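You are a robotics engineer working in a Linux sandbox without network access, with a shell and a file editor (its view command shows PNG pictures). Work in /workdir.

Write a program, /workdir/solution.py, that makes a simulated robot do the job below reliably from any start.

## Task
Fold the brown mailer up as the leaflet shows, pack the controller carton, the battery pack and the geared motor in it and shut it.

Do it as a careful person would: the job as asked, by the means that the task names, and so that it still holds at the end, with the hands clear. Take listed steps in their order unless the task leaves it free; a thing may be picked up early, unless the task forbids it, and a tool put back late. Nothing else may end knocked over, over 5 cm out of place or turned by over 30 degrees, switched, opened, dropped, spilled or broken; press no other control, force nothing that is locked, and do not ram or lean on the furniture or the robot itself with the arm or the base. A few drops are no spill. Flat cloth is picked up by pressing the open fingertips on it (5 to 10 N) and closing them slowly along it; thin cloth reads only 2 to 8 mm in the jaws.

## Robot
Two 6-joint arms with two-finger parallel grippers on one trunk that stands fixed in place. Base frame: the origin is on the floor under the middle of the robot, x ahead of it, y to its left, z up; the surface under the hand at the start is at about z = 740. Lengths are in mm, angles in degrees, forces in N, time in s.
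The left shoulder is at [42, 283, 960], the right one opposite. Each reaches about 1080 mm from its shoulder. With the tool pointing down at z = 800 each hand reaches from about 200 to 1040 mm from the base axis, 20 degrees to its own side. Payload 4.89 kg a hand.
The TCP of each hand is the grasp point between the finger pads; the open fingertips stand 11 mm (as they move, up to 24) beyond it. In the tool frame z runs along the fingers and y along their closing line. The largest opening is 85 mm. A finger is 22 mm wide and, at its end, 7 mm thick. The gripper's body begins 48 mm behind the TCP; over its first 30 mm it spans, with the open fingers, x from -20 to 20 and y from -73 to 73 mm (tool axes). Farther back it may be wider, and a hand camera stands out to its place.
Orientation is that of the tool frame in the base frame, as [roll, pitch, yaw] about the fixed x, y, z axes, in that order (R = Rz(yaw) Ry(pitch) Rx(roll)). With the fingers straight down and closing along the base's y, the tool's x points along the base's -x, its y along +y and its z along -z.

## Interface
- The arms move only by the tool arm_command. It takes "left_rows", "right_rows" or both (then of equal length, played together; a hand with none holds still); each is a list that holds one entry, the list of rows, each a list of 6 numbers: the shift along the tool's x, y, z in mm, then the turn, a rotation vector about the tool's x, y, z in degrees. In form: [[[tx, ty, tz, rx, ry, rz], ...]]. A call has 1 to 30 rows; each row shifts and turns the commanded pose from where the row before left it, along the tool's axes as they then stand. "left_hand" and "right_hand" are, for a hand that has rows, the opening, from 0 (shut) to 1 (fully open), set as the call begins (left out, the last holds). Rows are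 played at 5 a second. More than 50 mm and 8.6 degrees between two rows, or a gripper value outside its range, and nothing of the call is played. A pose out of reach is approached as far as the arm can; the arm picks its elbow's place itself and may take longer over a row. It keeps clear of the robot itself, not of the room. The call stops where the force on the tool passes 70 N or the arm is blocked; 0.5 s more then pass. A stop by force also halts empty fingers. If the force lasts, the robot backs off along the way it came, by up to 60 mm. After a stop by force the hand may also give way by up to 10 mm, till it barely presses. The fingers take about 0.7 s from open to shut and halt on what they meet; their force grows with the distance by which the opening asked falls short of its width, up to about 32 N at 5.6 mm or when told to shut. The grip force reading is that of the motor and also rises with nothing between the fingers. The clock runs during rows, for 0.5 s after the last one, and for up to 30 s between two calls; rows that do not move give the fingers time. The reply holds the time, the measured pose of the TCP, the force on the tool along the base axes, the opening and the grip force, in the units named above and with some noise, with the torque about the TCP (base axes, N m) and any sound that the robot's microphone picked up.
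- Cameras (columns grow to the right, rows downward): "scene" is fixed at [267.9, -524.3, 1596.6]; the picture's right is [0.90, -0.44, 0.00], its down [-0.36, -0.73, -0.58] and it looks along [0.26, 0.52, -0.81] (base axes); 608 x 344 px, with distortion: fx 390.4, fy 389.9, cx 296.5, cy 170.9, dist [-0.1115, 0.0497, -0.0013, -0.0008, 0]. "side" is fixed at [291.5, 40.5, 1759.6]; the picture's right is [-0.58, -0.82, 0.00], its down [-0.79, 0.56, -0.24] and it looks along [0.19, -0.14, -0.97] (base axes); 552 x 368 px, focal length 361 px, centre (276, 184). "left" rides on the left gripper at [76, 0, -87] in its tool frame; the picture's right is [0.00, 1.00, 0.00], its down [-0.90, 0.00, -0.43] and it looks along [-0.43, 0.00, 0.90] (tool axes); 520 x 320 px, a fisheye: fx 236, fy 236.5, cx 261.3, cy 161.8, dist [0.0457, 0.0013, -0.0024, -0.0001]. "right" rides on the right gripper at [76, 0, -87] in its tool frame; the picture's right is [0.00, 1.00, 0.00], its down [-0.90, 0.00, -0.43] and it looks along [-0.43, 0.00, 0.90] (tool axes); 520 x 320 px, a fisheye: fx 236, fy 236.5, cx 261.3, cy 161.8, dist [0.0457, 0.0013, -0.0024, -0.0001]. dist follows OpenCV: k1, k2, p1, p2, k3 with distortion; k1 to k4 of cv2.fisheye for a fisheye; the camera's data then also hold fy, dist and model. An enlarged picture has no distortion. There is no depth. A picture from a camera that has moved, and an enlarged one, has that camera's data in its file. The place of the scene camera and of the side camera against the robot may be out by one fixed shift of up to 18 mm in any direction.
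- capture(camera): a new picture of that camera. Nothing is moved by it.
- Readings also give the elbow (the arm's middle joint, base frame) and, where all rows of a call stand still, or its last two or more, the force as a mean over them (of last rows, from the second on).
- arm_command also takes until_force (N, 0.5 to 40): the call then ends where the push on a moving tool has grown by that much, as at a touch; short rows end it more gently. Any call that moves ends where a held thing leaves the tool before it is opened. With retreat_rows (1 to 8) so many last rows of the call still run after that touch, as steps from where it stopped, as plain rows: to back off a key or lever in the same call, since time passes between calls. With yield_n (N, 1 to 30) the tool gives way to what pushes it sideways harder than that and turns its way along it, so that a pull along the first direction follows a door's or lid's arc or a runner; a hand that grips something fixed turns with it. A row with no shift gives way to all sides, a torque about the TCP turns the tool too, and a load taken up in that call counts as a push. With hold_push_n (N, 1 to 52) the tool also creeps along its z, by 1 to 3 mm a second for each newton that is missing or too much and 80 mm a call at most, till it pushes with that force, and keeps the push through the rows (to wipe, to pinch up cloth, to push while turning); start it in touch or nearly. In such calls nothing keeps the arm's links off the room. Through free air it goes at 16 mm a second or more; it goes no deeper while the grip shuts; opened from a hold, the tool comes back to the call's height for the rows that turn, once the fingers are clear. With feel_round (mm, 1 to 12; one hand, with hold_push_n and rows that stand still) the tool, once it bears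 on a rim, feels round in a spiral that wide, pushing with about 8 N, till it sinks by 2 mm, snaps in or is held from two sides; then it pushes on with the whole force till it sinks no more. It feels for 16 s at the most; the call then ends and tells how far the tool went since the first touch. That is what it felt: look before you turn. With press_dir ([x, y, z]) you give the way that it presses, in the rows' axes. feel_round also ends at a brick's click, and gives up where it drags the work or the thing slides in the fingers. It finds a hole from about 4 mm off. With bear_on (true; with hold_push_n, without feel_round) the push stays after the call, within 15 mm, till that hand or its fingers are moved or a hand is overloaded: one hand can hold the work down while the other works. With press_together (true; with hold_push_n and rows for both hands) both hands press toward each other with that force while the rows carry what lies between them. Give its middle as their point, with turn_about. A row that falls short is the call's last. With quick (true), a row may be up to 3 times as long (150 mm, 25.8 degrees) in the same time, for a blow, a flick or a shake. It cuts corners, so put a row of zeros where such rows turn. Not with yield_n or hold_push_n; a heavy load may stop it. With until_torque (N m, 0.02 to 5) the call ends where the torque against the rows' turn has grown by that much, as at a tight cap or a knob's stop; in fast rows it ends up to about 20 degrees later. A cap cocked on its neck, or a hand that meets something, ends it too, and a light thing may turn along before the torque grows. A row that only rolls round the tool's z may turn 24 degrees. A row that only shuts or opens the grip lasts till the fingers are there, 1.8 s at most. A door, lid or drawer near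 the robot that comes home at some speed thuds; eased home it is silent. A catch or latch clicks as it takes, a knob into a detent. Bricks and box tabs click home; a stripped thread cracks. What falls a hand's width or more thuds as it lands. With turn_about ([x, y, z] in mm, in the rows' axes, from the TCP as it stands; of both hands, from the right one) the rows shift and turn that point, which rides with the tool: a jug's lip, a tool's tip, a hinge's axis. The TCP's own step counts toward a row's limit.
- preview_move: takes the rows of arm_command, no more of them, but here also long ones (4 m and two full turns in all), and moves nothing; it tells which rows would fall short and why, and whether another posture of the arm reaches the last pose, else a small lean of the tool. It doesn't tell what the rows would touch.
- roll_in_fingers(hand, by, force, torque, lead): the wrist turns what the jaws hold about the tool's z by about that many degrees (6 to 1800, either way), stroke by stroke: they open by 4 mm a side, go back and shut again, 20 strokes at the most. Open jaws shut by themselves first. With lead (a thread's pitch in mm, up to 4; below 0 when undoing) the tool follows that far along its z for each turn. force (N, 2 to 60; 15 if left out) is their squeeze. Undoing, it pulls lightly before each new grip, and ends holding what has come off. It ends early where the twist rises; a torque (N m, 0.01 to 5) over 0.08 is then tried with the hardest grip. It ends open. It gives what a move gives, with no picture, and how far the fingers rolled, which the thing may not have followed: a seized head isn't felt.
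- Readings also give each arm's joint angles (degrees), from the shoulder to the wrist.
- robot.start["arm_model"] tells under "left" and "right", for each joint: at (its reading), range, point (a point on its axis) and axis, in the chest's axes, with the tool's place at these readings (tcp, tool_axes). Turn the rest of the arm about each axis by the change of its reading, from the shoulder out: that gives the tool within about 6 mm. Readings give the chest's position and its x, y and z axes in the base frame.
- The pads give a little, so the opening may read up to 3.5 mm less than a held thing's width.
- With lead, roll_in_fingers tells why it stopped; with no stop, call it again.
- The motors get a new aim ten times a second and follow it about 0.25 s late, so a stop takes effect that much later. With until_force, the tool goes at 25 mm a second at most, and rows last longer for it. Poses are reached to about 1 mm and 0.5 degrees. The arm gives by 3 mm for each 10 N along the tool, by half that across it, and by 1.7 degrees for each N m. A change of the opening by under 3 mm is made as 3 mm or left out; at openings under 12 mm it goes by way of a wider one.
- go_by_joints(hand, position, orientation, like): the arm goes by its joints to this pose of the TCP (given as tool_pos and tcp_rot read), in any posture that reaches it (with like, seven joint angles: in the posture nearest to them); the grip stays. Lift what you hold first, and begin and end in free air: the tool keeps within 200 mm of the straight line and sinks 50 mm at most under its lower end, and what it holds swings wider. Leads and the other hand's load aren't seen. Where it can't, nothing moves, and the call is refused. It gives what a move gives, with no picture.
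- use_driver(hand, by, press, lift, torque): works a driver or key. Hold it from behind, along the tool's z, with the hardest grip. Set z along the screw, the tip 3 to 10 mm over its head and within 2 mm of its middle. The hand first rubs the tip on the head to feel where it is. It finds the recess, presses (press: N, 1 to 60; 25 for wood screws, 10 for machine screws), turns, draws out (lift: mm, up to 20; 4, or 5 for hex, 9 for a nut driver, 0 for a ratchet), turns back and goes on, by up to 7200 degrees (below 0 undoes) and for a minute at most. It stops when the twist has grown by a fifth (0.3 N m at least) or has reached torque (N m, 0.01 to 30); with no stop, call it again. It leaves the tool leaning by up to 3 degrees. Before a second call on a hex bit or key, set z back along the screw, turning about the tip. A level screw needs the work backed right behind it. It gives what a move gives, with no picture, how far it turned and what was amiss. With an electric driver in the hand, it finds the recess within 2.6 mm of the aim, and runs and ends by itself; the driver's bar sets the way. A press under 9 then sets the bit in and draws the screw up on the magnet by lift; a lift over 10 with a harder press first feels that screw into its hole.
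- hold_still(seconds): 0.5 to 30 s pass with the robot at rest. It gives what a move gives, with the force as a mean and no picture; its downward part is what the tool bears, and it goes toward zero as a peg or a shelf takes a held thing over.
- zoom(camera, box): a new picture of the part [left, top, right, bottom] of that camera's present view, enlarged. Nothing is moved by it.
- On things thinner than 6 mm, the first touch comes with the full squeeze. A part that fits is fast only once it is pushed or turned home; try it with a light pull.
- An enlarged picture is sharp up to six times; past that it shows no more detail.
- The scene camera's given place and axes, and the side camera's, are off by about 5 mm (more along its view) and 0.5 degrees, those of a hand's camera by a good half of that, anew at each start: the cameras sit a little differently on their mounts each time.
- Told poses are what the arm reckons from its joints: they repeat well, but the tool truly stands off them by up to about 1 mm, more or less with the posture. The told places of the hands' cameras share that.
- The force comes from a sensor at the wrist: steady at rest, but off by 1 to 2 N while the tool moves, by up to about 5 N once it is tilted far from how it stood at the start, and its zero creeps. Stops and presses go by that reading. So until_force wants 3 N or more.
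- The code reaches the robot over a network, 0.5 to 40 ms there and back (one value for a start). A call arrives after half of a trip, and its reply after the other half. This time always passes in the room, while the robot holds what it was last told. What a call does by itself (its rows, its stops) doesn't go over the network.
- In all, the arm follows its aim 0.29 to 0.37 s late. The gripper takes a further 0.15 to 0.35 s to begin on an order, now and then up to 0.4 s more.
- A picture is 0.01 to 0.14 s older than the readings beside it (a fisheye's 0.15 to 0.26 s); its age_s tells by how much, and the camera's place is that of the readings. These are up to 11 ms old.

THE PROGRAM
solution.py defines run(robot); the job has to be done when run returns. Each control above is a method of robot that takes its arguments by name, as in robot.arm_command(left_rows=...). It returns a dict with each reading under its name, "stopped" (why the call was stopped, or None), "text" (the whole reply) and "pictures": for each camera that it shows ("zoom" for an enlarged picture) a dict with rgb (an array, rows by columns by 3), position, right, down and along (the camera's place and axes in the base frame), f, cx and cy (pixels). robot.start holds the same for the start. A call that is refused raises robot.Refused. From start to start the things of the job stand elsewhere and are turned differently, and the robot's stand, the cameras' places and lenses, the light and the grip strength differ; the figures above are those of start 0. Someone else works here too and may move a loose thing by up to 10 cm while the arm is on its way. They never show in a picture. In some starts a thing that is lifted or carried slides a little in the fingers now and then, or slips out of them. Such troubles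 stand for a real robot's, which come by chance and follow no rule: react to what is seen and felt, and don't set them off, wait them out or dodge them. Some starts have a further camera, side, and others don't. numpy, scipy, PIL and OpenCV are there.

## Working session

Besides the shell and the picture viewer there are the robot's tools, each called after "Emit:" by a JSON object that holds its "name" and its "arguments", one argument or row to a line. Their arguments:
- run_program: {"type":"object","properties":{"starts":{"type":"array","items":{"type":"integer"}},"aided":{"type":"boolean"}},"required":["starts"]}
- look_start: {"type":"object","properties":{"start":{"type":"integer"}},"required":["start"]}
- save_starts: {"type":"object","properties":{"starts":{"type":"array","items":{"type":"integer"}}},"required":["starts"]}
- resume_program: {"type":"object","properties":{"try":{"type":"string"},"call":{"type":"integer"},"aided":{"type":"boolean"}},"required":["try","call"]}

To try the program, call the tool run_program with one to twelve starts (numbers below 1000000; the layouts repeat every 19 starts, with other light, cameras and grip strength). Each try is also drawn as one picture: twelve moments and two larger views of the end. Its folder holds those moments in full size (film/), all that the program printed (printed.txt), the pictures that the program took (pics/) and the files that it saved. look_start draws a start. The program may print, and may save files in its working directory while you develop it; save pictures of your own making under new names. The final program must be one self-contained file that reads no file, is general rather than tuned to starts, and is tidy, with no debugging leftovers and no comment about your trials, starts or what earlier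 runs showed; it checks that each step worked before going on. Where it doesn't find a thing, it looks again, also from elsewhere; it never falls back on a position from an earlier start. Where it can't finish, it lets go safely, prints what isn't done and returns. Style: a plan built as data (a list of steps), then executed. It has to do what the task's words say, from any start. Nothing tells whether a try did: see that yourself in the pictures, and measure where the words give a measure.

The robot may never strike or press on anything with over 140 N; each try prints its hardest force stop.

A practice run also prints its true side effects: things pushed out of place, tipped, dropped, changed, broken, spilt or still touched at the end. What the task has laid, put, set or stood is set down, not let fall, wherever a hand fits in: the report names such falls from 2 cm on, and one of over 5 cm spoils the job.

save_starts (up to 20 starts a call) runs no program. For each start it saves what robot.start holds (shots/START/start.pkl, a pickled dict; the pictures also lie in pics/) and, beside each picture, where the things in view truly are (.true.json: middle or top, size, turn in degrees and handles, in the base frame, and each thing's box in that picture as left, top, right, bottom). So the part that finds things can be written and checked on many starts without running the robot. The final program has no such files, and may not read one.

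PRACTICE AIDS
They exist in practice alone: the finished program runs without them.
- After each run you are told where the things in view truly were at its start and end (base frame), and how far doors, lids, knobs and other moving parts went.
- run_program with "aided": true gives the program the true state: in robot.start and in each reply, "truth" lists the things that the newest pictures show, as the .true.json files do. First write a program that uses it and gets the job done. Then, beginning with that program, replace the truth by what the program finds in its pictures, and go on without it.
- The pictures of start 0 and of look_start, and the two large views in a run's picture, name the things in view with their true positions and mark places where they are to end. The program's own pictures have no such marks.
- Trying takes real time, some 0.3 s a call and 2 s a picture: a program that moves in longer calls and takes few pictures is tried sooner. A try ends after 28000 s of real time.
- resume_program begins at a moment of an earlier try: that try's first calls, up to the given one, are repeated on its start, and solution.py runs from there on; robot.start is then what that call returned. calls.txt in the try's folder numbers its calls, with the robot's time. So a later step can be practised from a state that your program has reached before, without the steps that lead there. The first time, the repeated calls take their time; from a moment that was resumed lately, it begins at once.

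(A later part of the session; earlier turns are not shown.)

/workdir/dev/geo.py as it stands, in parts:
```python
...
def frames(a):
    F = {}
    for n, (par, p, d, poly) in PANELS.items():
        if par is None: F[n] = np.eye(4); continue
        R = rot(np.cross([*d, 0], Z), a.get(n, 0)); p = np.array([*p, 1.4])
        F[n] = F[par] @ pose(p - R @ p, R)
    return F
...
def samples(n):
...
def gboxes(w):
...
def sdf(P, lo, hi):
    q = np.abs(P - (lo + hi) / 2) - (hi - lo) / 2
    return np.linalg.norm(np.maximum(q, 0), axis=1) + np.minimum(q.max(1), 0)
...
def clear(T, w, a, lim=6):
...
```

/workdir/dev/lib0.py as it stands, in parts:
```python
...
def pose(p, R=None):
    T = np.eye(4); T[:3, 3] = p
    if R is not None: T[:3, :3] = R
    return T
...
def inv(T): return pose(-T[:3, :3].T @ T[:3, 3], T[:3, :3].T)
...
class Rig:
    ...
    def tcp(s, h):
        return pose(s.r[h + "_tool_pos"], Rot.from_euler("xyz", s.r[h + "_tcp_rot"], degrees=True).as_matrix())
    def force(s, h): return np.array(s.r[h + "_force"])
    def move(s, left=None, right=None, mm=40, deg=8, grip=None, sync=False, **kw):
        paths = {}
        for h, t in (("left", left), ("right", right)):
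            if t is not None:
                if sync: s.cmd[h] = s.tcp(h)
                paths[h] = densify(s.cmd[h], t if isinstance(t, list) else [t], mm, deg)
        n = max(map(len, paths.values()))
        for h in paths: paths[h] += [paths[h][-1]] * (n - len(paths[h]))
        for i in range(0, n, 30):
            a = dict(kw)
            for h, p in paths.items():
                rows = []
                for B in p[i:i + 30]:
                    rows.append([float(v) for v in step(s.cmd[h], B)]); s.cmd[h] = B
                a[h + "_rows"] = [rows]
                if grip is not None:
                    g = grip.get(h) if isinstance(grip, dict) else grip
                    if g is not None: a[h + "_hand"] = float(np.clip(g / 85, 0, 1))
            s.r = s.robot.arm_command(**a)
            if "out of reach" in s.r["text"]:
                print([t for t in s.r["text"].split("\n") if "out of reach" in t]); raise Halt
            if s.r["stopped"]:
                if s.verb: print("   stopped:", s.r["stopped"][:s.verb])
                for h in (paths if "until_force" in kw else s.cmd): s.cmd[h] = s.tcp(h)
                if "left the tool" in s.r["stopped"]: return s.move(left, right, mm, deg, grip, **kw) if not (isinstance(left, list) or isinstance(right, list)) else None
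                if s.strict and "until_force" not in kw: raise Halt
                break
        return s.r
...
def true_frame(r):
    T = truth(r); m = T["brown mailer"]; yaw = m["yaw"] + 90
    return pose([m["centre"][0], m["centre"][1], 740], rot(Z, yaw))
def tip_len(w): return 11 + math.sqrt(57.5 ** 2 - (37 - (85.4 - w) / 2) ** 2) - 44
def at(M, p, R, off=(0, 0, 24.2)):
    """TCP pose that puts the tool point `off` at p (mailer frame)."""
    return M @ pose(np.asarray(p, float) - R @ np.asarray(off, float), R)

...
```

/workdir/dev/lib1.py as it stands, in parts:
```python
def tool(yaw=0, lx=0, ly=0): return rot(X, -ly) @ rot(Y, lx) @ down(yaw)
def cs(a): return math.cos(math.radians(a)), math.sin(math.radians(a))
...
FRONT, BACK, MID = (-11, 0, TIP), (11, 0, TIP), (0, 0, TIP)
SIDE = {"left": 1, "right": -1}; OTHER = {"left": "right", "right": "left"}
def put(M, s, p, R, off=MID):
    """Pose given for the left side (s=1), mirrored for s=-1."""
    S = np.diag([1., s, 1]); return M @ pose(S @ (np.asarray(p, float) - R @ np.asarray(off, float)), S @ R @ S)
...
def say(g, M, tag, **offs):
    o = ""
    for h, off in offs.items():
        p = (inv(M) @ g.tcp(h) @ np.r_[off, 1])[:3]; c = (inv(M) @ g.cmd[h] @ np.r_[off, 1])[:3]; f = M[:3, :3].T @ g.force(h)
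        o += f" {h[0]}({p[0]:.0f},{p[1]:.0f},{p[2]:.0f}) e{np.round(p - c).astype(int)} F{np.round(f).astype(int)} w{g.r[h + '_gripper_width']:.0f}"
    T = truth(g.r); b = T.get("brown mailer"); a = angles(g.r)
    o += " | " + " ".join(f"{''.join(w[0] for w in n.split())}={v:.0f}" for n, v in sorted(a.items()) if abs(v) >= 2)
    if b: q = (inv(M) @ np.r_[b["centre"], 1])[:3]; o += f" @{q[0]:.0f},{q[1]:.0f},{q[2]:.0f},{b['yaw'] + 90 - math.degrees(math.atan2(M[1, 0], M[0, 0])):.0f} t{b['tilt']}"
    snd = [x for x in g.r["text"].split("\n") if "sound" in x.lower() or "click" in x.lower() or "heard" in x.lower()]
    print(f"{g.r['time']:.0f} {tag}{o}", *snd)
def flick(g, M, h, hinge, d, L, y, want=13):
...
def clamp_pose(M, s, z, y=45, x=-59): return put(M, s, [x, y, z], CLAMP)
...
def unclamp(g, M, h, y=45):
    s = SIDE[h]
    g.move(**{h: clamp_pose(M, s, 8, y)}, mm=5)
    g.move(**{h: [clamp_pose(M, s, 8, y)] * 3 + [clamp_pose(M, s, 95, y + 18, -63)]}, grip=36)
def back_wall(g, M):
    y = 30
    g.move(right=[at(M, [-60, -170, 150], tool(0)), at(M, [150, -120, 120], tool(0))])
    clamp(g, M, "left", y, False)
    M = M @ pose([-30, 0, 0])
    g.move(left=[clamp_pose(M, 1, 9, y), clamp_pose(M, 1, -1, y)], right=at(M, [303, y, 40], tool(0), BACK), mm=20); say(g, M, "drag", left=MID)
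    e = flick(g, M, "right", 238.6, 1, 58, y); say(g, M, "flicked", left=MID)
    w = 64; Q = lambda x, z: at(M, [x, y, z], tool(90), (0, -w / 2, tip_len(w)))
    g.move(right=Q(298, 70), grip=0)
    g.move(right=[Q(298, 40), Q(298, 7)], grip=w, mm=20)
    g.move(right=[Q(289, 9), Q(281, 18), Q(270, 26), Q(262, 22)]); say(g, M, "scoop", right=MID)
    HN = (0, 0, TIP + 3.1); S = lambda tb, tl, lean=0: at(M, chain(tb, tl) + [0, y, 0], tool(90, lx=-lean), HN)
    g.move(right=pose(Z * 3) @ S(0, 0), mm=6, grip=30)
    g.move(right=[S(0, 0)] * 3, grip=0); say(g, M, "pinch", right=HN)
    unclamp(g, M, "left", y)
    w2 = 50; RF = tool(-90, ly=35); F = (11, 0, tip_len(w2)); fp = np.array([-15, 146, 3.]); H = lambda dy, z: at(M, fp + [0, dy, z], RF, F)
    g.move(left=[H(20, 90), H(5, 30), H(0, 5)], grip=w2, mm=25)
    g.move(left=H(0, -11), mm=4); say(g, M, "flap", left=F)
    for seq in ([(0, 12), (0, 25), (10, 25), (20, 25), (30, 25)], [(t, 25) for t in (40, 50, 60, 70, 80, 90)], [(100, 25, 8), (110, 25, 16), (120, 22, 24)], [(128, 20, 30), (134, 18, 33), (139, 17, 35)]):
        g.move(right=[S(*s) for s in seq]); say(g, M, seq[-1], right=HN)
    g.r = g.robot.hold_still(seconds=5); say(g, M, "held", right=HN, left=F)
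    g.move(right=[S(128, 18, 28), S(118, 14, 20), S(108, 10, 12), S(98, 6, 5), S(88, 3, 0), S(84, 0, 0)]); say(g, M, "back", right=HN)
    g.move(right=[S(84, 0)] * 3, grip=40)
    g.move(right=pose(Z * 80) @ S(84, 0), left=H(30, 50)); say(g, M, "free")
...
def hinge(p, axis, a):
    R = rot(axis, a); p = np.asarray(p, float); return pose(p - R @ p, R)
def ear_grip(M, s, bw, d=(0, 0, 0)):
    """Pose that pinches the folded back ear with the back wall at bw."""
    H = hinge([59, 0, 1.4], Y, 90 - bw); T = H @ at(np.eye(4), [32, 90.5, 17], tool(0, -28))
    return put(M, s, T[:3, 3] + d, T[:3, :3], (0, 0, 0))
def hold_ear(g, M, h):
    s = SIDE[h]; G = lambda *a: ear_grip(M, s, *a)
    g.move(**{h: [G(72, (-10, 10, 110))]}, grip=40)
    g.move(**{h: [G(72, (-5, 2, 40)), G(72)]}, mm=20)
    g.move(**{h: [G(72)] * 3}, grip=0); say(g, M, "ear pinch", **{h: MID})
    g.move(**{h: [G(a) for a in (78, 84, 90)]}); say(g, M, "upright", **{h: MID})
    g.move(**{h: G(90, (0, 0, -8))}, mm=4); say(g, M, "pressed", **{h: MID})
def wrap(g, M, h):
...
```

View /workdir/pics/sheet.png

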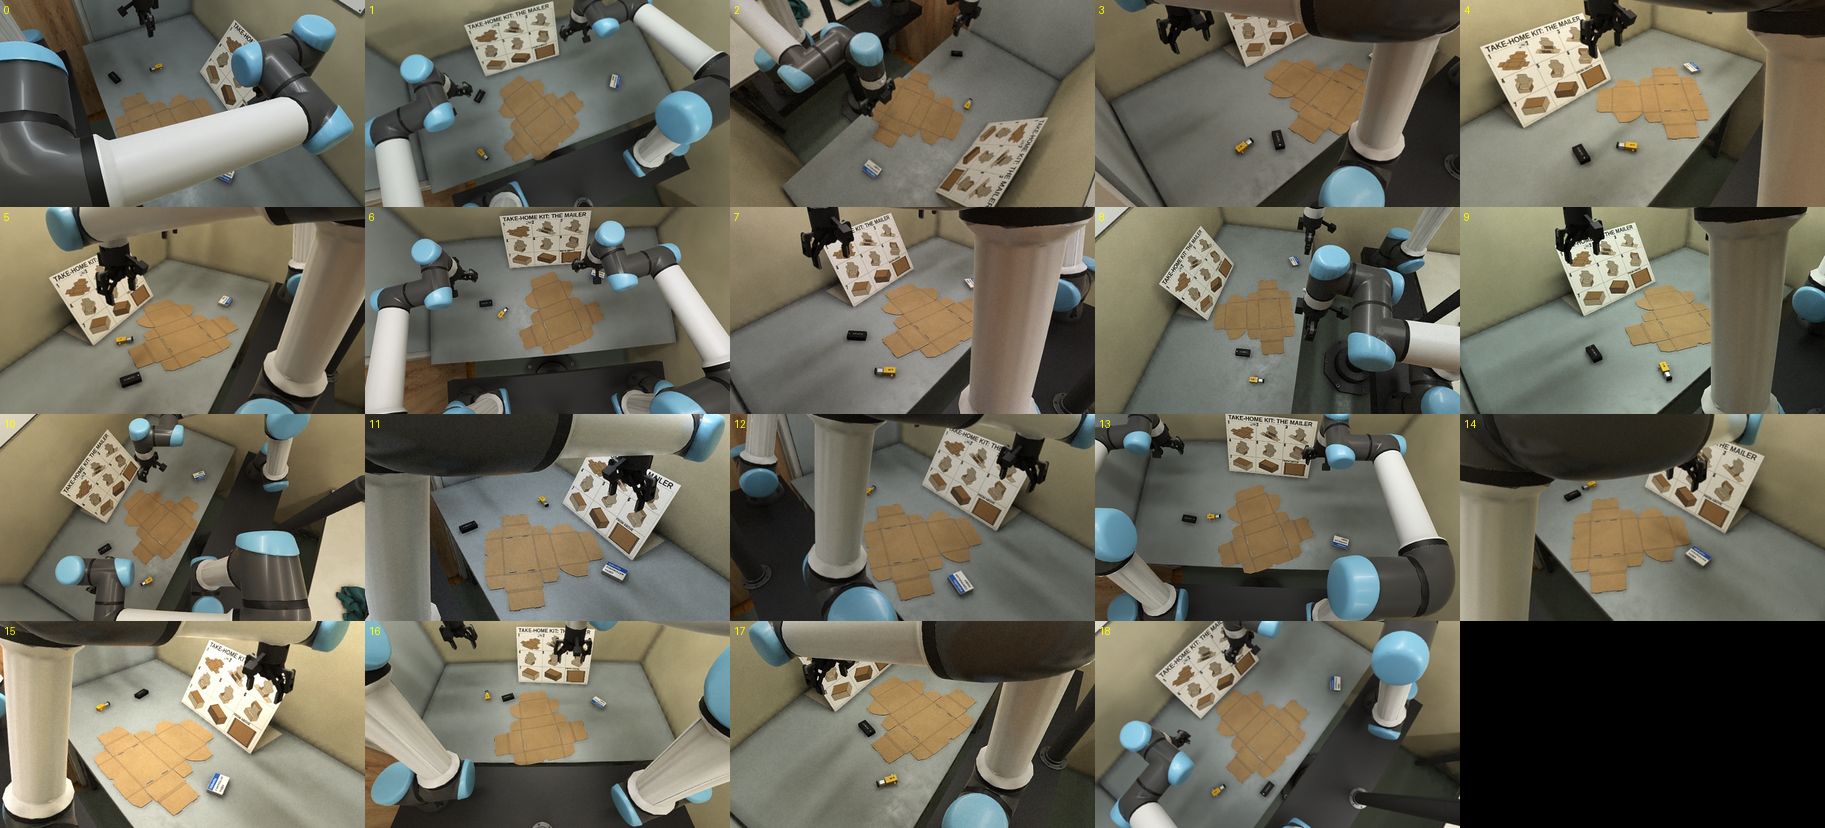

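```bash
cd /workdir/dev; cat > t5.py <<'E'
from geo import *
exec(open('lib1.py').read())
I=np.eye(4); w=55
U = lambda p, tilt: put(I, 1, [-3, *p], tool(0, -13, tilt), (0, -w / 2, tip_len(w)))
def gap(T,w,a,names):
    F=frames(a); return min((sdf((samples(n)@(inv(T)@F[n]).T)[:,:3],lo,hi).min()-1.4,b,n) for n in names for b,lo,hi in gboxes(w))
for rho,phi,psi,tilt,r in ((20,-3,0,36,122),(20,10,2,36,120),(10,28,8,38,118),(0,48,12,40,116),(0,68,16,44,114),(0,82,28,48,112),(0,90,44,50,110)):
    H=hinge([0,-94,0],X,rho); a=dict(fw=80,bw=90,l=9,lbe=90,lfe=90,low=phi,lwt=psi*.6,liw=psi*.4); F=H@frames(a)['liw']
    c=(F@[0,93.2+r,1.4,1])[1:3]; n=-F[1:3,2]
    for off in np.arange(60,-20,-.5):
        T=U(c+n*off,tilt); gp=gap(inv(H)@T,w,a,['liw','low'])
        if gp[0]<0: break
    lo=(T@[0,w/2,tip_len(w),1])[1:3]
    print(rho,phi,tilt,c+n*off,off,gp[1:],'edge',(F@[0,227.5,1.4,1])[1:3],'lower',lo,'wrist',(T@[0,0,-242,1])[:3],clear(inv(H)@T,w,a,8))
E
python t5.py; grep -n "ear free" ../runs/028_start2/printed.txt | cut -c1-40; grep -E " 17[2-9]" ../runs/028_start2/calls.txt
```

```text
20 -3 36 [212.3  54.6] 48.5 ('link', 'liw') edge [209.9 104.6] lower [256.8  22.3] wrist [-62.  384.7 245.2] liw/link:-0 table/fing:-107
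20 10 36 [195.  109.9] 20.0 ('fing', 'liw') edge [196.5 134.5] lower [239.5  77.6] wrist [-62.  367.4 300.5] liw/fing:-0 table/fing:-49
10 28 38 [189.2 101.3] 15.0 ('fing', 'liw') edge [189.7 123.5] lower [232.6  67.5] wrist [-62.  368.2 285.7] liw/tip:6 liw/fing:-0 table/tip:3
0 48 40 [173.1  87.6] 12.0 ('fing', 'liw') edge [171.8 109.4] lower [215.2  52.2] wrist [-62.  358.4 265.6] liw/tip:3 liw/fing:-0
0 68 44 [131.4 109.4] 8.0 ('fing', 'liw') edge [125.6 130.5] lower [171.   71.2] wrist [-62.  328.7 274.1] liw/tip:0 liw/fing:-0
0 82 48 [ 92.2 112. ] 5.0 ('tip', 'liw') edge [ 79.9 131.2] lower [129.   71.1] wrist [-62.  300.4 262.5] liw/tip:-0 liw/fing:2
0 90 50 [ 65.8 102.1] 3.0 ('tip', 'liw') edge [ 46.8 117.5] lower [101.2  59.9] wrist [-62.  279.2 245.2] lfe/tip:8 low/tip:5 liw/tip:-0 liw/fing:5
24:120 ear free | bw=68 fw=90 rbe=84 @1,
27:133 ear free | bw=68 fw=90 rfe=87 @1,
31:161 ear free | bw=70 fw=90 lbe=85 rbe
34:174 ear free | bw=70 fw=90 lfe=86 rbe
89 174.4 s arm_command
90 176.2 s arm_command
91 177.6 s arm_command
92 178.6 s arm_command
93 179.8 s arm_command
```

```bash
cd /workdir/dev; cat >> lib1.py <<'E'
def side_wall(g, M, h, hold):
    s = SIDE[h]; o = OTHER[h]; w = 55
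    U = lambda p, tilt, w=w: put(M, s, [-3, *p], tool(0, -13, tilt), (0, -w / 2, tip_len(w)))
    L = lambda p, tilt, w=w: put(M, s, [-3, *p], tool(0, -13, tilt), (0, w / 2, tip_len(w)))
    H = lambda a, dz=0: pose([0, 0, dz]) @ M @ hinge([0, -s * 94, 0], X, s * a) @ inv(M) @ hold
    g.move(**{h: [U((232, 130), 28), U((232, 88), 28)]}, grip=w)
    g.move(**{o: [H(a) for a in (0, 7, 14, 20)]}); say(g, M, "rolled", **{o: MID})
    g.move(**{h: [U((215, 88), 30), U((203, 100), 33)]}, mm=10); say(g, M, "under", **{h: MID})
    g.move(**{o: [H(a) for a in (15, 10, 5, 0)], h: [U((195, 103), 35), U((189, 101), 37), U((181, 95), 38), U((173, 88), 40)]})
    g.move(**{o: H(0, -8)}, mm=4); say(g, M, "down", **{h: MID, o: MID})
    g.move(**{h: [U((153, 100), 42), U((131, 109), 44), U((111, 112), 46), U((92, 112), 48), U((66, 102), 50)]}); say(g, M, "up", **{h: MID})
    for seq in ((46, 40, 33), (26, 19, 12), (6, 0)):
        g.move(**{h: [L((95.4, 50), t) for t in seq]}); say(g, M, seq[-1], **{h: MID})
    for w, z in ((44, 36), (30, 28), (18, 25)):
        g.move(**{h: [L((95.2, z), 0, w)] * 2}, grip=w); say(g, M, w, **{h: MID})
    g.move(**{h: [L((94.6, 25), 0, 9.5)] * 4}, grip=0); say(g, M, "pinch", **{h: MID, o: MID})
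    g.move(**{h: [L((94.6, 25), 0, 9.5)] * 3}, grip=30); say(g, M, "open", **{h: MID})
E
python - <<'E'
s=open('/workdir/dev/lib1.py').read()
s=s.replace('''snd = [x for x in g.r["text"].split("\\n") if "sound" in x.lower() or "click" in x.lower() or "heard" in x.lower()]''','''snd = [x for x in g.r["text"].split("\\n") if not x.startswith(("left", "right", "chest", "time", "stopped"))]''')
s=s.replace('''    g.move(**{h: G(90, (0, 0, -8))}, mm=4); say(g, M, "pressed", **{h: MID})''','''    return G(90)''')
open('/workdir/dev/lib1.py','w').write(s)
E
cat > e16.py <<'E'
def main(g):
    M = true_frame(g.r)
    unclamp(g, M, "right"); M = true_frame(g.r)
    side_wall(g, M, "left", hold_ear(g, M, "right"))
    for c in ("side", "scene"): g.robot.capture(camera=c)
E
cat lib0.py lib1.py e16.py > ../solution.py
```

```text
(no output)
```

Emit:
{"name": "resume_program", "arguments": {
  "try": "runs/028_start2",
  "call": 89,
  "aided": true
}}

```text
start 2: the program ran to its end; ended at 196 s after 13 calls; force stops 1, the hardest at 72 N; side effects: kit mailer right back ear is still touched; kit mailer left roll is still touched; kit mailer left inner is still touched; picture: runs/031_start2/film.png
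truly, at the start (base frame, mm): brown mailer middle [572.0, -88.0, 741.0], turned -75.0 degrees; controller carton middle [687.0, -424.0, 749.0], turned -174.0 degrees; brown mailer inside top [576.0, -87.0, 743.0], turned -75.0 degrees; battery pack middle [575.0, 381.0, 749.0], turned 36.0 degrees; geared motor middle [817.0, 127.0, 749.0], turned 99.0 degrees; brown mailer right wall top middle [615.0, -244.0, 741.0], turned to 0.0 degrees (shut 90.0, open 0.0); brown mailer right inner wall middle [624.0, -278.0, 741.0], turned to 0.0 degrees (shut 90.0, open 0.0); brown mailer right outer wall middle [605.0, -210.0, 741.0], turned to -0.0 degrees (shut 90.0, open 0.0); brown mailer right front ear middle [516.0, -224.0, 741.0], turned to -0.0 degrees (shut 90.0, open 0.0); brown mailer right back ear middle [690.0, -176.0, 741.0], turned to 0.0 degrees (shut 90.0, open 0.0); brown mailer front wall middle [484.0, -113.0, 741.0], turned to 0.0 degrees (shut 90.0, open 0.0); brown mailer right lid wing middle [775.0, -142.0, 741.0], turned to 0.0 degrees (shut 90.0, open 0.0); brown mailer back wall middle [660.0, -64.0, 741.0], turned to -0.0 degrees (shut 90.0, open 0.0); brown mailer left inner wall middle [519.0, 102.0, 741.0], turned to 0.0 degrees (shut 90.0, open 0.0); brown mailer left back ear middle [628.0, 48.0, 741.0], turned to 0.0 degrees (shut 90.0, open 0.0); brown mailer left wall top middle [529.0, 68.0, 741.0], turned to 0.0 degrees (shut 90.0, open 0.0)
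truly, at the end (base frame, mm): brown mailer middle [552.0, -109.0, 741.0], turned -72.0 degrees; controller carton middle [687.0, -424.0, 749.0], turned -174.0 degrees; brown mailer inside top [556.0, -107.0, 743.0], turned -72.0 degrees; battery pack middle [575.0, 381.0, 749.0], turned 36.0 degrees; geared motor middle [817.0, 127.0, 749.0], turned 99.0 degrees; brown mailer left inner wall middle [518.0, -4.0, 842.0], turned to 14.0 degrees (shut 90.0, open 0.0); brown mailer right back ear middle [612.0, -181.0, 774.0], turned to 95.1 degrees (shut 90.0, open 0.0); brown mailer left wall top middle [518.0, -1.0, 807.0], turned to 8.6 degrees (shut 90.0, open 0.0); brown mailer right outer wall middle [591.0, -228.0, 745.0], turned to 5.5 degrees (shut 90.0, open 0.0); brown mailer right front ear middle [543.0, -207.0, 777.0], turned to 86.9 degrees (shut 90.0, open 0.0); brown mailer left outer wall middle [521.0, -11.0, 773.0], turned to 73.0 degrees (shut 90.0, open 0.0); brown mailer left lid wing middle [573.0, -6.0, 867.0], turned to 66.8 degrees (shut 90.0, open 0.0); brown mailer left front ear middle [487.0, -33.0, 777.0], turned to 86.0 degrees (shut 90.0, open 0.0); brown mailer left back ear middle [558.0, -11.0, 774.0], turned to 87.2 degrees (shut 90.0, open 0.0); brown mailer right wall top middle [602.0, -262.0, 748.0], turned to 0.2 degrees (shut 90.0, open 0.0); brown mailer back wall middle [611.0, -90.0, 774.0], turned to 85.9 degrees (shut 90.0, open 0.0)
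truly, parts that move: brown mailer right wall top turns from 90 (shut) to 0 (open) degrees: 0 at the start, 0 to 0.2 on the way, 0.2 at the end; brown mailer right inner wall turns from 90 (shut) to 0 (open) degrees: 0 at the start, 0 to 0.1 on the way, 0.1 at the end; brown mailer right outer wall turns from 90 (shut) to 0 (open) degrees: -0 at the start, -0 to 19.3 on the way, 5.5 at the end; brown mailer right front ear turns from 90 (shut) to 0 (open) degrees: -0 at the start, -6.5 to 151.4 on the way, 86.9 at the end; brown mailer right back ear turns from 90 (shut) to 0 (open) degrees: 0 at the start, -1.2 to 147.3 on the way, 95.1 at the end; brown mailer front wall turns from 90 (shut) to 0 (open) degrees: 0 at the start, 0 to 138 on the way, 80.1 at the end; brown mailer right lid wing turns from 90 (shut) to 0 (open) degrees: 0 at the start, 0 to 0.1 on the way, 0.1 at the end; brown mailer back wall turns from 90 (shut) to 0 (open) degrees: -0 at the start, -0.1 to 136.4 on the way, 85.9 at the end
185 ear pinch r(37,-90,15) e[ -1   0 -10] F[1 0 0] w3 | bw=70 fw=80 l=12 rbe=90 rfe=87 @1,-0,2,-0 t0
186 upright r(31,-90,8) e[-1  0 -9] F[ 2 -1  2] w3 | bw=87 fw=80 l=12 rbe=89 rfe=87 @-1,0,2,-1 t0
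189 rolled r(31,-96,9) e[-1  0 -9] F[1 0 3] w3 | bw=86 fw=80 l=12 rbe=88 rfe=87 row=19 @1,-8,32,-3 t19
191 under l(-2,224,82) e[0 0 0] F[ 0 -1  1] w55 | bw=86 fw=80 liw=3 low=6 lwt=3 rbe=88 rfe=87 row=19 @1,-8,32,-2 t19
193 down l(-2,191,67) e[0 0 0] F[-1  0  0] w55 r(31,-91,7) e[-1  0 -2] F[-2 -1 18] w3 | bw=88 lfe=86 liw=7 low=48 lwt=8 rbe=88 rfe=87 @1,1,2,-2 t0
195 up l(-6,97,90) e[-4 16 11] F[-12  56  24] w66 | bw=88 lbe=86 lfe=86 liw=20 llw=2 low=54 lwt=12 rbe=95 rfe=87 row=6 @-2,-15,8,2 t4
   stopped: stopped in row 3 (left hand): the force on the tool passed its limit at 72 N (the readings are from after the stop); the commanded
196 halt l(4,97,80) e[0 0 0] F[-1  2  8] w62 r(34,-87,8) e[0 0 0] F[ 2 -1  1] w3 | bw=86 lbe=87 lfe=86 liw=14 llw=67 low=73 lwt=9 rbe=95 rfe=87 row=6 @0,0,1,0 t0 stops so far: 1, the hardest at 72 N
```

```bash
cd /workdir/dev; python - <<'E'
s=open('lib0.py').read()
s=s.replace("""            if s.r["stopped"]:
""","""            for k in paths:
                if np.linalg.norm(s.force(k)) < 5 and np.linalg.norm((s.tcp(k) - s.cmd[k])[:3, 3]) > 4 and not s.r["stopped"]: print("   resync", k); s.cmd[k] = s.tcp(k)
            if s.r["stopped"]:
""")
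open('lib0.py','w').write(s)
s=open('lib1.py').read()
s=s.replace("tool(0, -13, tilt)","tool(0, -4, tilt)").replace("[-3, *p]","[0, *p]")
s+='''
def lean_lid(g, M, h):
    s = SIDE[h]; P = lambda a, dz=0: put(M, s, [59 + 100 * cs(a)[1] - 13, 40, 66 + 100 * cs(a)[0] + dz], tool(0, -12, 8))
    g.move(**{h: [put(M, s, [-10, 170, 200], tool(0, -12, 8)), P(-30)]}, grip=0)
    g.move(**{h: [P(a) for a in (-15, 0, 15, 30, 42, 52)]})
    g.r = g.robot.hold_still(seconds=2); say(g, M, "lid", **{h: MID, OTHER[h]: MID})
    g.move(**{h: [P(35), P(15), P(-5), put(M, s, [0, 170, 200], tool(0, -12, 8))]}); say(g, M, "lid free")
'''
open('lib1.py','w').write(s)
E
cat > e16.py <<'E'
def main(g):
    M = true_frame(g.r)
    unclamp(g, M, "right"); M = true_frame(g.r)
    hold = hold_ear(g, M, "right")
    g.move(right=pose([0, 0, -6]) @ hold, mm=4)
    lean_lid(g, M, "left")
    side_wall(g, M, "left", hold)
E
cat lib0.py lib1.py e16.py > ../solution.py
```

```text
(no output)
```

Emit:
{"name": "resume_program", "arguments": {
  "try": "runs/028_start2",
  "call": 89,
  "aided": true
}}

```text
start 2: the program ran to its end; ended at 216 s after 25 calls; force stops 0; side effects: kit mailer right back ear is still touched; picture: runs/032_start2/film.png
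truly, at the start (base frame, mm): brown mailer middle [572.0, -88.0, 741.0], turned -75.0 degrees; controller carton middle [687.0, -424.0, 749.0], turned -174.0 degrees; brown mailer inside top [576.0, -87.0, 743.0], turned -75.0 degrees; battery pack middle [575.0, 381.0, 749.0], turned 36.0 degrees; geared motor middle [817.0, 127.0, 749.0], turned 99.0 degrees; brown mailer right wall top middle [615.0, -244.0, 741.0], turned to 0.0 degrees (shut 90.0, open 0.0); brown mailer right inner wall middle [624.0, -278.0, 741.0], turned to 0.0 degrees (shut 90.0, open 0.0); brown mailer right outer wall middle [605.0, -210.0, 741.0], turned to -0.0 degrees (shut 90.0, open 0.0); brown mailer right front ear middle [516.0, -224.0, 741.0], turned to -0.0 degrees (shut 90.0, open 0.0); brown mailer right back ear middle [690.0, -176.0, 741.0], turned to 0.0 degrees (shut 90.0, open 0.0); brown mailer front wall middle [484.0, -113.0, 741.0], turned to 0.0 degrees (shut 90.0, open 0.0); brown mailer right lid wing middle [775.0, -142.0, 741.0], turned to 0.0 degrees (shut 90.0, open 0.0); brown mailer back wall middle [660.0, -64.0, 741.0], turned to -0.0 degrees (shut 90.0, open 0.0); brown mailer left inner wall middle [519.0, 102.0, 741.0], turned to 0.0 degrees (shut 90.0, open 0.0); brown mailer left back ear middle [628.0, 48.0, 741.0], turned to 0.0 degrees (shut 90.0, open 0.0); brown mailer left wall top middle [529.0, 68.0, 741.0], turned to 0.0 degrees (shut 90.0, open 0.0)
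truly, at the end (base frame, mm): brown mailer middle [562.0, -87.0, 742.0], turned -81.0 degrees; controller carton middle [687.0, -424.0, 749.0], turned -174.0 degrees; brown mailer inside top [566.0, -87.0, 743.0], turned -81.0 degrees; battery pack middle [575.0, 381.0, 749.0], turned 36.0 degrees; geared motor middle [817.0, 127.0, 749.0], turned 99.0 degrees; brown mailer right back ear middle [609.0, -173.0, 773.0], turned to 85.0 degrees (shut 90.0, open 0.0); brown mailer left front ear middle [509.0, -3.0, 777.0], turned to 86.0 degrees (shut 90.0, open 0.0); brown mailer right outer wall middle [582.0, -212.0, 744.0], turned to 5.0 degrees (shut 90.0, open 0.0); brown mailer right front ear middle [539.0, -184.0, 777.0], turned to 86.9 degrees (shut 90.0, open 0.0); brown mailer left back ear middle [579.0, 9.0, 773.0], turned to 84.5 degrees (shut 90.0, open 0.0); brown mailer left outer wall middle [541.0, 37.0, 742.0], turned to 0.4 degrees (shut 90.0, open 0.0); brown mailer right wall top middle [588.0, -247.0, 748.0], turned to 0.8 degrees (shut 90.0, open 0.0); brown mailer left wall top middle [535.0, 72.0, 742.0], turned to -0.2 degrees (shut 90.0, open 0.0); brown mailer front wall middle [498.0, -98.0, 773.0], turned to 80.3 degrees (shut 90.0, open 0.0); brown mailer back wall middle [620.0, -78.0, 774.0], turned to 89.5 degrees (shut 90.0, open 0.0); brown mailer right lid wing middle [657.0, -179.0, 861.0], turned to 0.1 degrees (shut 90.0, open 0.0)
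truly, parts that move: brown mailer right wall top turns from 90 (shut) to 0 (open) degrees: 0 at the start, 0 to 0.9 on the way, 0.8 at the end; brown mailer right inner wall turns from 90 (shut) to 0 (open) degrees: 0 at the start, 0 to 0.1 on the way, 0.1 at the end; brown mailer right outer wall turns from 90 (shut) to 0 (open) degrees: -0 at the start, -0 to 18.1 on the way, 5 at the end; brown mailer right front ear turns from 90 (shut) to 0 (open) degrees: -0 at the start, -0 to 87.3 on the way, 86.9 at the end; brown mailer right back ear turns from 90 (shut) to 0 (open) degrees: 0 at the start, 0 to 89.8 on the way, 85 at the end; brown mailer front wall turns from 90 (shut) to 0 (open) degrees: 0 at the start, 0 to 89.7 on the way, 80.3 at the end; brown mailer right lid wing turns from 90 (shut) to 0 (open) degrees: 0 at the start, 0 to 0.1 on the way, 0.1 at the end; brown mailer back wall turns from 90 (shut) to 0 (open) degrees: -0 at the start, -0 to 89.5 on the way, 89.5 at the end
   resync right
185 ear pinch r(38,-90,24) e[-1  0 -1] F[1 1 0] w3 | bw=70 fw=80 l=12 rbe=90 rfe=87 @0,0,2,-0 t0
186 upright r(32,-90,17) e[0 1 0] F[1 0 0] w3 | bw=87 fw=80 l=12 rbe=90 rfe=87 @1,-0,2,-0 t0
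194 lid l(125,40,127) e[0 0 0] F[-1  0  3] w0 r(32,-90,16) e[0 0 5] F[ 1  0 11] w3 | bw=88 fw=80 l=-39 rbe=82 rfe=87 @14,7,2,-8 t0
196 lid free | bw=88 fw=80 lbe=85 l=-19 rbe=81 rfe=87 @17,8,2,-9 t0
199 rolled r(32,-97,17) e[0 0 0] F[2 0 0] w3 | bw=84 fw=80 lwt=-2 l=-19 rbe=80 rfe=87 row=18 @17,3,32,-11 t19
200 under l(0,224,82) e[0 0 0] F[-1  0  2] w56 | bw=84 fw=80 low=-2 rbe=80 rfe=87 row=18 @17,3,33,-11 t19
203 down l(-0,192,68) e[0 0 0] F[-1  0  2] w56 r(32,-90,16) e[0 0 7] F[-2 -1 15] w3 | bw=89 lfe=86 rbe=79 rfe=87 row=5 @19,9,2,-11 t0
205 up l(-0,81,79) e[0 0 0] F[-1  0  2] w56 | bw=89 fw=80 lbe=84 lfe=106 rbe=79 rfe=87 row=5 @19,9,2,-11 t0
206 33 l(0,71,62) e[0 0 0] F[-1  1  2] w56 | bw=89 fw=78 lbe=84 lfe=115 rbe=80 rfe=87 row=5 @19,8,2,-11 t0
207 12 l(0,68,52) e[0 0 0] F[0 1 0] w56 | bw=89 fw=77 lbe=84 lfe=112 rbe=80 rfe=87 row=5 @18,9,2,-10 t0
208 0 l(0,68,47) e[0 0 1] F[-1  1  0] w56 | bw=89 fw=76 lbe=84 lfe=111 rbe=80 rfe=87 row=5 @18,8,2,-10 t0
210 44 l(-0,73,34) e[ 0 -1  0] F[0 0 1] w44 | bw=89 fw=76 lbe=84 lfe=114 rbe=80 rfe=87 row=5 @18,8,2,-10 t0
211 30 l(-0,80,28) e[0 0 0] F[0 0 1] w30 | bw=89 fw=76 lbe=84 lfe=115 rbe=81 rfe=87 row=5 @17,8,2,-10 t0
213 18 l(-0,86,26) e[ 0 -1  1] F[0 1 1] w18 | bw=89 fw=76 lbe=84 lfe=113 rbe=81 rfe=87 row=5 @17,8,2,-9 t0
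214 pinch l(-3,94,24) e[-3  4 -1] F[-7 12  1] w3 r(35,-94,15) e[ 3 -3  6] F[ 6 -9 12] w3 | bw=89 fw=81 lbe=84 lfe=88 rbe=86 rfe=87 row=5 @13,1,2,-5 t0
216 open l(0,89,25) e[0 0 0] F[0 0 1] w30 | bw=90 fw=80 lbe=84 lfe=86 rbe=85 rfe=87 row=5 @12,3,2,-6 t0
```

```bash
cd /workdir/dev; python - <<'E'
s=open('lib1.py').read()
s=s.replace("[59 + 100 * cs(a)[1] - 13, 40, 66 + 100 * cs(a)[0] + dz], tool(0, -12, 8))","[59 + 100 * cs(a)[1] - 13, -50, 66 + 100 * cs(a)[0] + dz], tool(0, -10, 30))")
s=s.replace("for a in (78, 84, 90)]}); say(g, M, \"upright\", **{h: MID})\n    return G(90)","for a in (78, 84, 90, 95)]}); say(g, M, \"upright\", **{h: MID})\n    return G(95)")
s=s.replace("at(np.eye(4), [32, 90.5, 17], tool(0, -28))","at(np.eye(4), [24, 90.5, 19], tool(0, -24))")
s=s.replace("H(0, -8)","H(0, -11)")
open('lib1.py','w').write(s)
E
sed -i 's/0, 0, -6/0, 0, -11/' e16.py; cat lib0.py lib1.py e16.py > ../solution.py
```

```text
(no output)
```

Emit:
{"name": "resume_program", "arguments": {
  "try": "runs/028_start2",
  "call": 89,
  "aided": true
}}

```text
start 2: the program ran to its end; ended at 217 s after 25 calls; force stops 0; side effects: kit mailer right back ear is still touched; kit mailer left inner is still touched; picture: runs/033_start2/film.png
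truly, at the start (base frame, mm): brown mailer middle [572.0, -88.0, 741.0], turned -75.0 degrees; controller carton middle [687.0, -424.0, 749.0], turned -174.0 degrees; brown mailer inside top [576.0, -87.0, 743.0], turned -75.0 degrees; battery pack middle [575.0, 381.0, 749.0], turned 36.0 degrees; geared motor middle [817.0, 127.0, 749.0], turned 99.0 degrees; brown mailer right wall top middle [615.0, -244.0, 741.0], turned to 0.0 degrees (shut 90.0, open 0.0); brown mailer right inner wall middle [624.0, -278.0, 741.0], turned to 0.0 degrees (shut 90.0, open 0.0); brown mailer right outer wall middle [605.0, -210.0, 741.0], turned to -0.0 degrees (shut 90.0, open 0.0); brown mailer right front ear middle [516.0, -224.0, 741.0], turned to -0.0 degrees (shut 90.0, open 0.0); brown mailer right back ear middle [690.0, -176.0, 741.0], turned to 0.0 degrees (shut 90.0, open 0.0); brown mailer front wall middle [484.0, -113.0, 741.0], turned to 0.0 degrees (shut 90.0, open 0.0); brown mailer right lid wing middle [775.0, -142.0, 741.0], turned to 0.0 degrees (shut 90.0, open 0.0); brown mailer back wall middle [660.0, -64.0, 741.0], turned to -0.0 degrees (shut 90.0, open 0.0); brown mailer left inner wall middle [519.0, 102.0, 741.0], turned to 0.0 degrees (shut 90.0, open 0.0); brown mailer left back ear middle [628.0, 48.0, 741.0], turned to 0.0 degrees (shut 90.0, open 0.0); brown mailer left wall top middle [529.0, 68.0, 741.0], turned to 0.0 degrees (shut 90.0, open 0.0)
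truly, at the end (base frame, mm): brown mailer middle [554.0, -92.0, 741.0], turned -76.0 degrees; controller carton middle [687.0, -424.0, 749.0], turned -174.0 degrees; brown mailer inside top [558.0, -91.0, 743.0], turned -76.0 degrees; battery pack middle [575.0, 381.0, 749.0], turned 36.0 degrees; geared motor middle [817.0, 127.0, 749.0], turned 99.0 degrees; brown mailer left inner wall middle [535.0, -15.0, 780.0], turned to 108.9 degrees (shut 90.0, open 0.0); brown mailer left outer wall middle [531.0, -1.0, 774.0], turned to 89.4 degrees (shut 90.0, open 0.0); brown mailer left wall top middle [532.0, -3.0, 809.0], turned to 53.9 degrees (shut 90.0, open 0.0); brown mailer right back ear middle [606.0, -172.0, 772.0], turned to 88.6 degrees (shut 90.0, open 0.0); brown mailer left front ear middle [496.0, -13.0, 776.0], turned to 89.4 degrees (shut 90.0, open 0.0); brown mailer right front ear middle [539.0, -189.0, 776.0], turned to 87.3 degrees (shut 90.0, open 0.0); brown mailer right outer wall middle [584.0, -214.0, 745.0], turned to 5.9 degrees (shut 90.0, open 0.0); brown mailer right wall top middle [592.0, -249.0, 749.0], turned to 0.2 degrees (shut 90.0, open 0.0); brown mailer back wall middle [610.0, -78.0, 774.0], turned to 91.2 degrees (shut 90.0, open 0.0); brown mailer front wall middle [492.0, -107.0, 773.0], turned to 81.5 degrees (shut 90.0, open 0.0); brown mailer right inner wall middle [601.0, -283.0, 752.0], turned to 0.1 degrees (shut 90.0, open 0.0)
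truly, parts that move: brown mailer right wall top turns from 90 (shut) to 0 (open) degrees: 0 at the start, 0 to 0.2 on the way, 0.2 at the end; brown mailer right inner wall turns from 90 (shut) to 0 (open) degrees: 0 at the start, 0 to 0.1 on the way, 0.1 at the end; brown mailer right outer wall turns from 90 (shut) to 0 (open) degrees: -0 at the start, -0 to 19.7 on the way, 5.9 at the end; brown mailer right front ear turns from 90 (shut) to 0 (open) degrees: -0 at the start, -0 to 87.3 on the way, 87.3 at the end; brown mailer right back ear turns from 90 (shut) to 0 (open) degrees: 0 at the start, 0 to 89.7 on the way, 88.6 at the end; brown mailer front wall turns from 90 (shut) to 0 (open) degrees: 0 at the start, 0 to 89.7 on the way, 81.5 at the end; brown mailer right lid wing turns from 90 (shut) to 0 (open) degrees: 0 at the start, 0 to 0.1 on the way, 0.1 at the end; brown mailer back wall turns from 90 (shut) to 0 (open) degrees: -0 at the start, -0 to 92.3 on the way, 91.2 at the end
   resync right
185 ear pinch r(31,-90,29) e[0 0 0] F[1 0 1] w3 | bw=70 fw=80 l=12 rbe=90 rfe=87 @1,-0,1,-0 t0
187 upright r(22,-91,16) e[0 0 0] F[1 0 0] w3 | bw=92 fw=80 l=12 rbe=89 rfe=87 @2,0,2,-1 t0
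195 lid l(125,-50,127) e[0 0 0] F[-1  0  2] w0 r(23,-91,16) e[ 0  0 11] F[-2  0 26] w3 | bw=92 fw=80 l=-54 rbe=89 rfe=87 tf=-2 @2,0,2,-1 t0
197 lid free | bw=92 fw=80 lbe=85 l=-28 rbe=89 rfe=87 @2,0,2,-1 t0
201 rolled r(23,-97,16) e[0 0 0] F[2 0 1] w3 | bw=91 fw=80 l=-28 rbe=88 rfe=87 row=20 @3,-5,33,-2 t20
202 under l(0,224,82) e[0 0 0] F[0 1 1] w55 | bw=91 fw=80 liw=2 low=5 lwt=3 rbe=88 rfe=87 row=20 @3,-6,33,-2 t20
205 down l(0,192,67) e[0 0 0] F[-1  0  1] w55 r(23,-91,16) e[ 1  0 11] F[-2 -1 26] w3 | bw=92 fw=80 liw=8 low=46 lwt=8 rbe=89 rfe=87 row=6 @3,0,2,-1 t1
206 up l(-0,81,79) e[0 0 1] F[-1  2  3] w56 | bw=92 lbe=90 lfe=90 liw=14 low=90 lwt=27 rbe=89 rfe=87 row=6 @3,0,2,-1 t0
208 33 l(1,70,62) e[ 0 -1  0] F[1 1 4] w56 | bw=92 lbe=90 lfe=92 liw=18 low=90 lwt=57 rbe=89 rfe=87 row=6 @3,0,1,-1 t0
209 12 l(1,67,54) e[0 0 2] F[-1  2  5] w56 | bw=92 fw=80 lbe=94 lfe=93 liw=38 low=90 lwt=58 rbe=89 rfe=87 row=6 @3,0,1,-1 t0
210 0 l(1,68,48) e[0 0 2] F[1 4 4] w56 | bw=92 fw=80 lbe=98 lfe=94 liw=51 low=91 lwt=59 rbe=89 rfe=87 row=6 @3,0,1,-1 t0
   stopped: stopped in row 2 (left hand): the held thing left the tool; the commanded pose is now the measured one
212 44 l(0,73,36) e[0 0 0] F[-1 -1  2] w47 | bw=91 fw=80 lbe=92 lfe=92 liw=73 low=89 lwt=58 rbe=89 rfe=87 row=6 @3,0,1,-1 t0
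   stopped: stopped in row 2 (left hand): the held thing left the tool; the commanded pose is now the measured one
213 30 l(-0,80,28) e[0 0 0] F[0 0 1] w29 | bw=91 fw=80 lbe=90 lfe=92 liw=92 low=90 lwt=61 rbe=89 rfe=87 row=6 @3,-1,1,-1 t0
214 18 l(0,86,27) e[0 0 1] F[-1 -1  3] w19 | bw=91 fw=80 lbe=90 lfe=89 liw=106 low=89 lwt=60 rbe=89 rfe=87 row=6 @3,0,1,-1 t0
216 pinch l(-0,90,26) e[0 0 0] F[-1 -1  1] w9 r(24,-91,17) e[0 0 0] F[ 3 -1 -1] w3 | bw=91 fw=81 lbe=90 lfe=90 liw=119 low=90 lwt=60 rbe=89 rfe=87 row=6 @3,-1,2,-1 t0
217 open l(0,90,26) e[0 0 0] F[ 0 -1  2] w30 | bw=91 fw=82 lbe=90 lfe=89 liw=109 low=89 lwt=54 rbe=89 rfe=87 row=6 @3,0,1,-1 t0
```

```bash
cd /workdir/dev; cat >> lib1.py <<'E'
def UP(M, s, p, tilt, w=55): return put(M, s, [0, *p], tool(0, -4, tilt), (0, -w / 2, tip_len(w)))
def LO(M, s, p, tilt, w=55): return put(M, s, [0, *p], tool(0, -4, tilt), (0, w / 2, tip_len(w)))
ARC = [((173, 88), 40), ((153, 100), 42), ((131, 109), 44), ((111, 112), 46), ((92, 112), 48), ((66, 102), 50)]
def pre_lift(g, M, h, hold):
    s = SIDE[h]; o = OTHER[h]; U = lambda *a: UP(M, s, *a)
    H = lambda a, dz=0: pose([0, 0, dz]) @ M @ hinge([0, -s * 94, 0], X, s * a) @ inv(M) @ hold
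    g.move(**{h: [U((232, 130), 28), U((232, 88), 28)]}, grip=55)
    g.move(**{o: [H(a) for a in (0, 7, 14, 20)]}); say(g, M, "rolled", **{o: MID})
    g.move(**{h: [U((215, 88), 30), U((203, 100), 33)]}, mm=10)
    g.move(**{o: [H(a) for a in (15, 10, 5, 0)], h: [U((195, 103), 35), U((189, 101), 37), U((181, 95), 38), U((173, 88), 40)]})
    g.move(**{o: H(0, -9)}, mm=4); say(g, M, "down", **{h: MID, o: MID})
    g.move(**{h: [U(*a) for a in ARC[1:5]]}); say(g, M, "up", **{h: MID})
def back_off(g, M, h):
    s = SIDE[h]; U = lambda *a: UP(M, s, *a)
    g.r = g.robot.hold_still(seconds=2)
    g.move(**{h: [U(*a) for a in ARC[3::-1]] + [U((200, 80), 36)]}); say(g, M, "rest", **{h: MID})
def press_ears(g, M, h):
    s = SIDE[h]; P = lambda x, z, w: put(M, s, [x, 90, z], tool(-90), (0, 0, tip_len(w)))
    g.move(**{h: [P(-20, 130, 70), P(0, 100, 70), P(4, 74, 70)]}, grip=70)
    g.move(**{h: P(4, 64, 70)}, mm=4); say(g, M, "touch", **{h: MID})
    g.move(**{h: [P(2, 63, 70)] * 2}, grip=52); say(g, M, "52", **{h: MID})
    g.move(**{h: [P(0, 56, 36)] * 2}, grip=36); say(g, M, "36", **{h: MID})
    g.move(**{h: P(0, 49, 36)}, mm=4); say(g, M, "pressed", **{h: MID})
def wrap(g, M, h):
    s = SIDE[h]; o = OTHER[h]; U = lambda *a: UP(M, s, *a); L = lambda *a: LO(M, s, *a)
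    for seq in ((46, 40, 33), (26, 19, 12), (6, 0)):
        g.move(**{h: [L((95.4, 50), t) for t in seq]}); say(g, M, seq[-1], **{h: MID})
    for w, z in ((44, 36), (30, 28), (18, 25)):
        g.move(**{h: [L((95.2, z), 0, w)] * 2}, grip=w); say(g, M, w, **{h: MID})
    g.move(**{h: [L((94.6, 25), 0, 9.5)] * 4}, grip=0); say(g, M, "pinch", **{h: MID, o: MID})
    g.move(**{h: [L((94.6, 25), 0, 9.5)] * 3}, grip=30); say(g, M, "open", **{h: MID})
E
python - <<'E'
s=open('/workdir/dev/lib0.py').read()
s=s.replace('''for h in (paths if "until_force" in kw else s.cmd): s.cmd[h] = s.tcp(h)''','''for h in (paths if "until_force" in kw else s.cmd): s.cmd[h] = s.tcp(h)''')
open('/workdir/dev/lib0.py','w').write(s)
E
cat > e17.py <<'E'
def main(g):
    M = true_frame(g.r); g.cmd["right"] = pose([0, 0, -9.5]) @ g.cmd["right"]
    pre_lift(g, M, "left", clamp_pose(M, -1, 9)); back_off(g, M, "left")
    unclamp(g, M, "right"); M = true_frame(g.r)
    press_ears(g, M, "right")
    g.move(left=[UP(M, 1, *a) for a in ARC]); say(g, M, "up", left=MID)
    wrap(g, M, "left")
E
cat lib0.py lib1.py e17.py > ../solution.py
```

```text
(no output)
```

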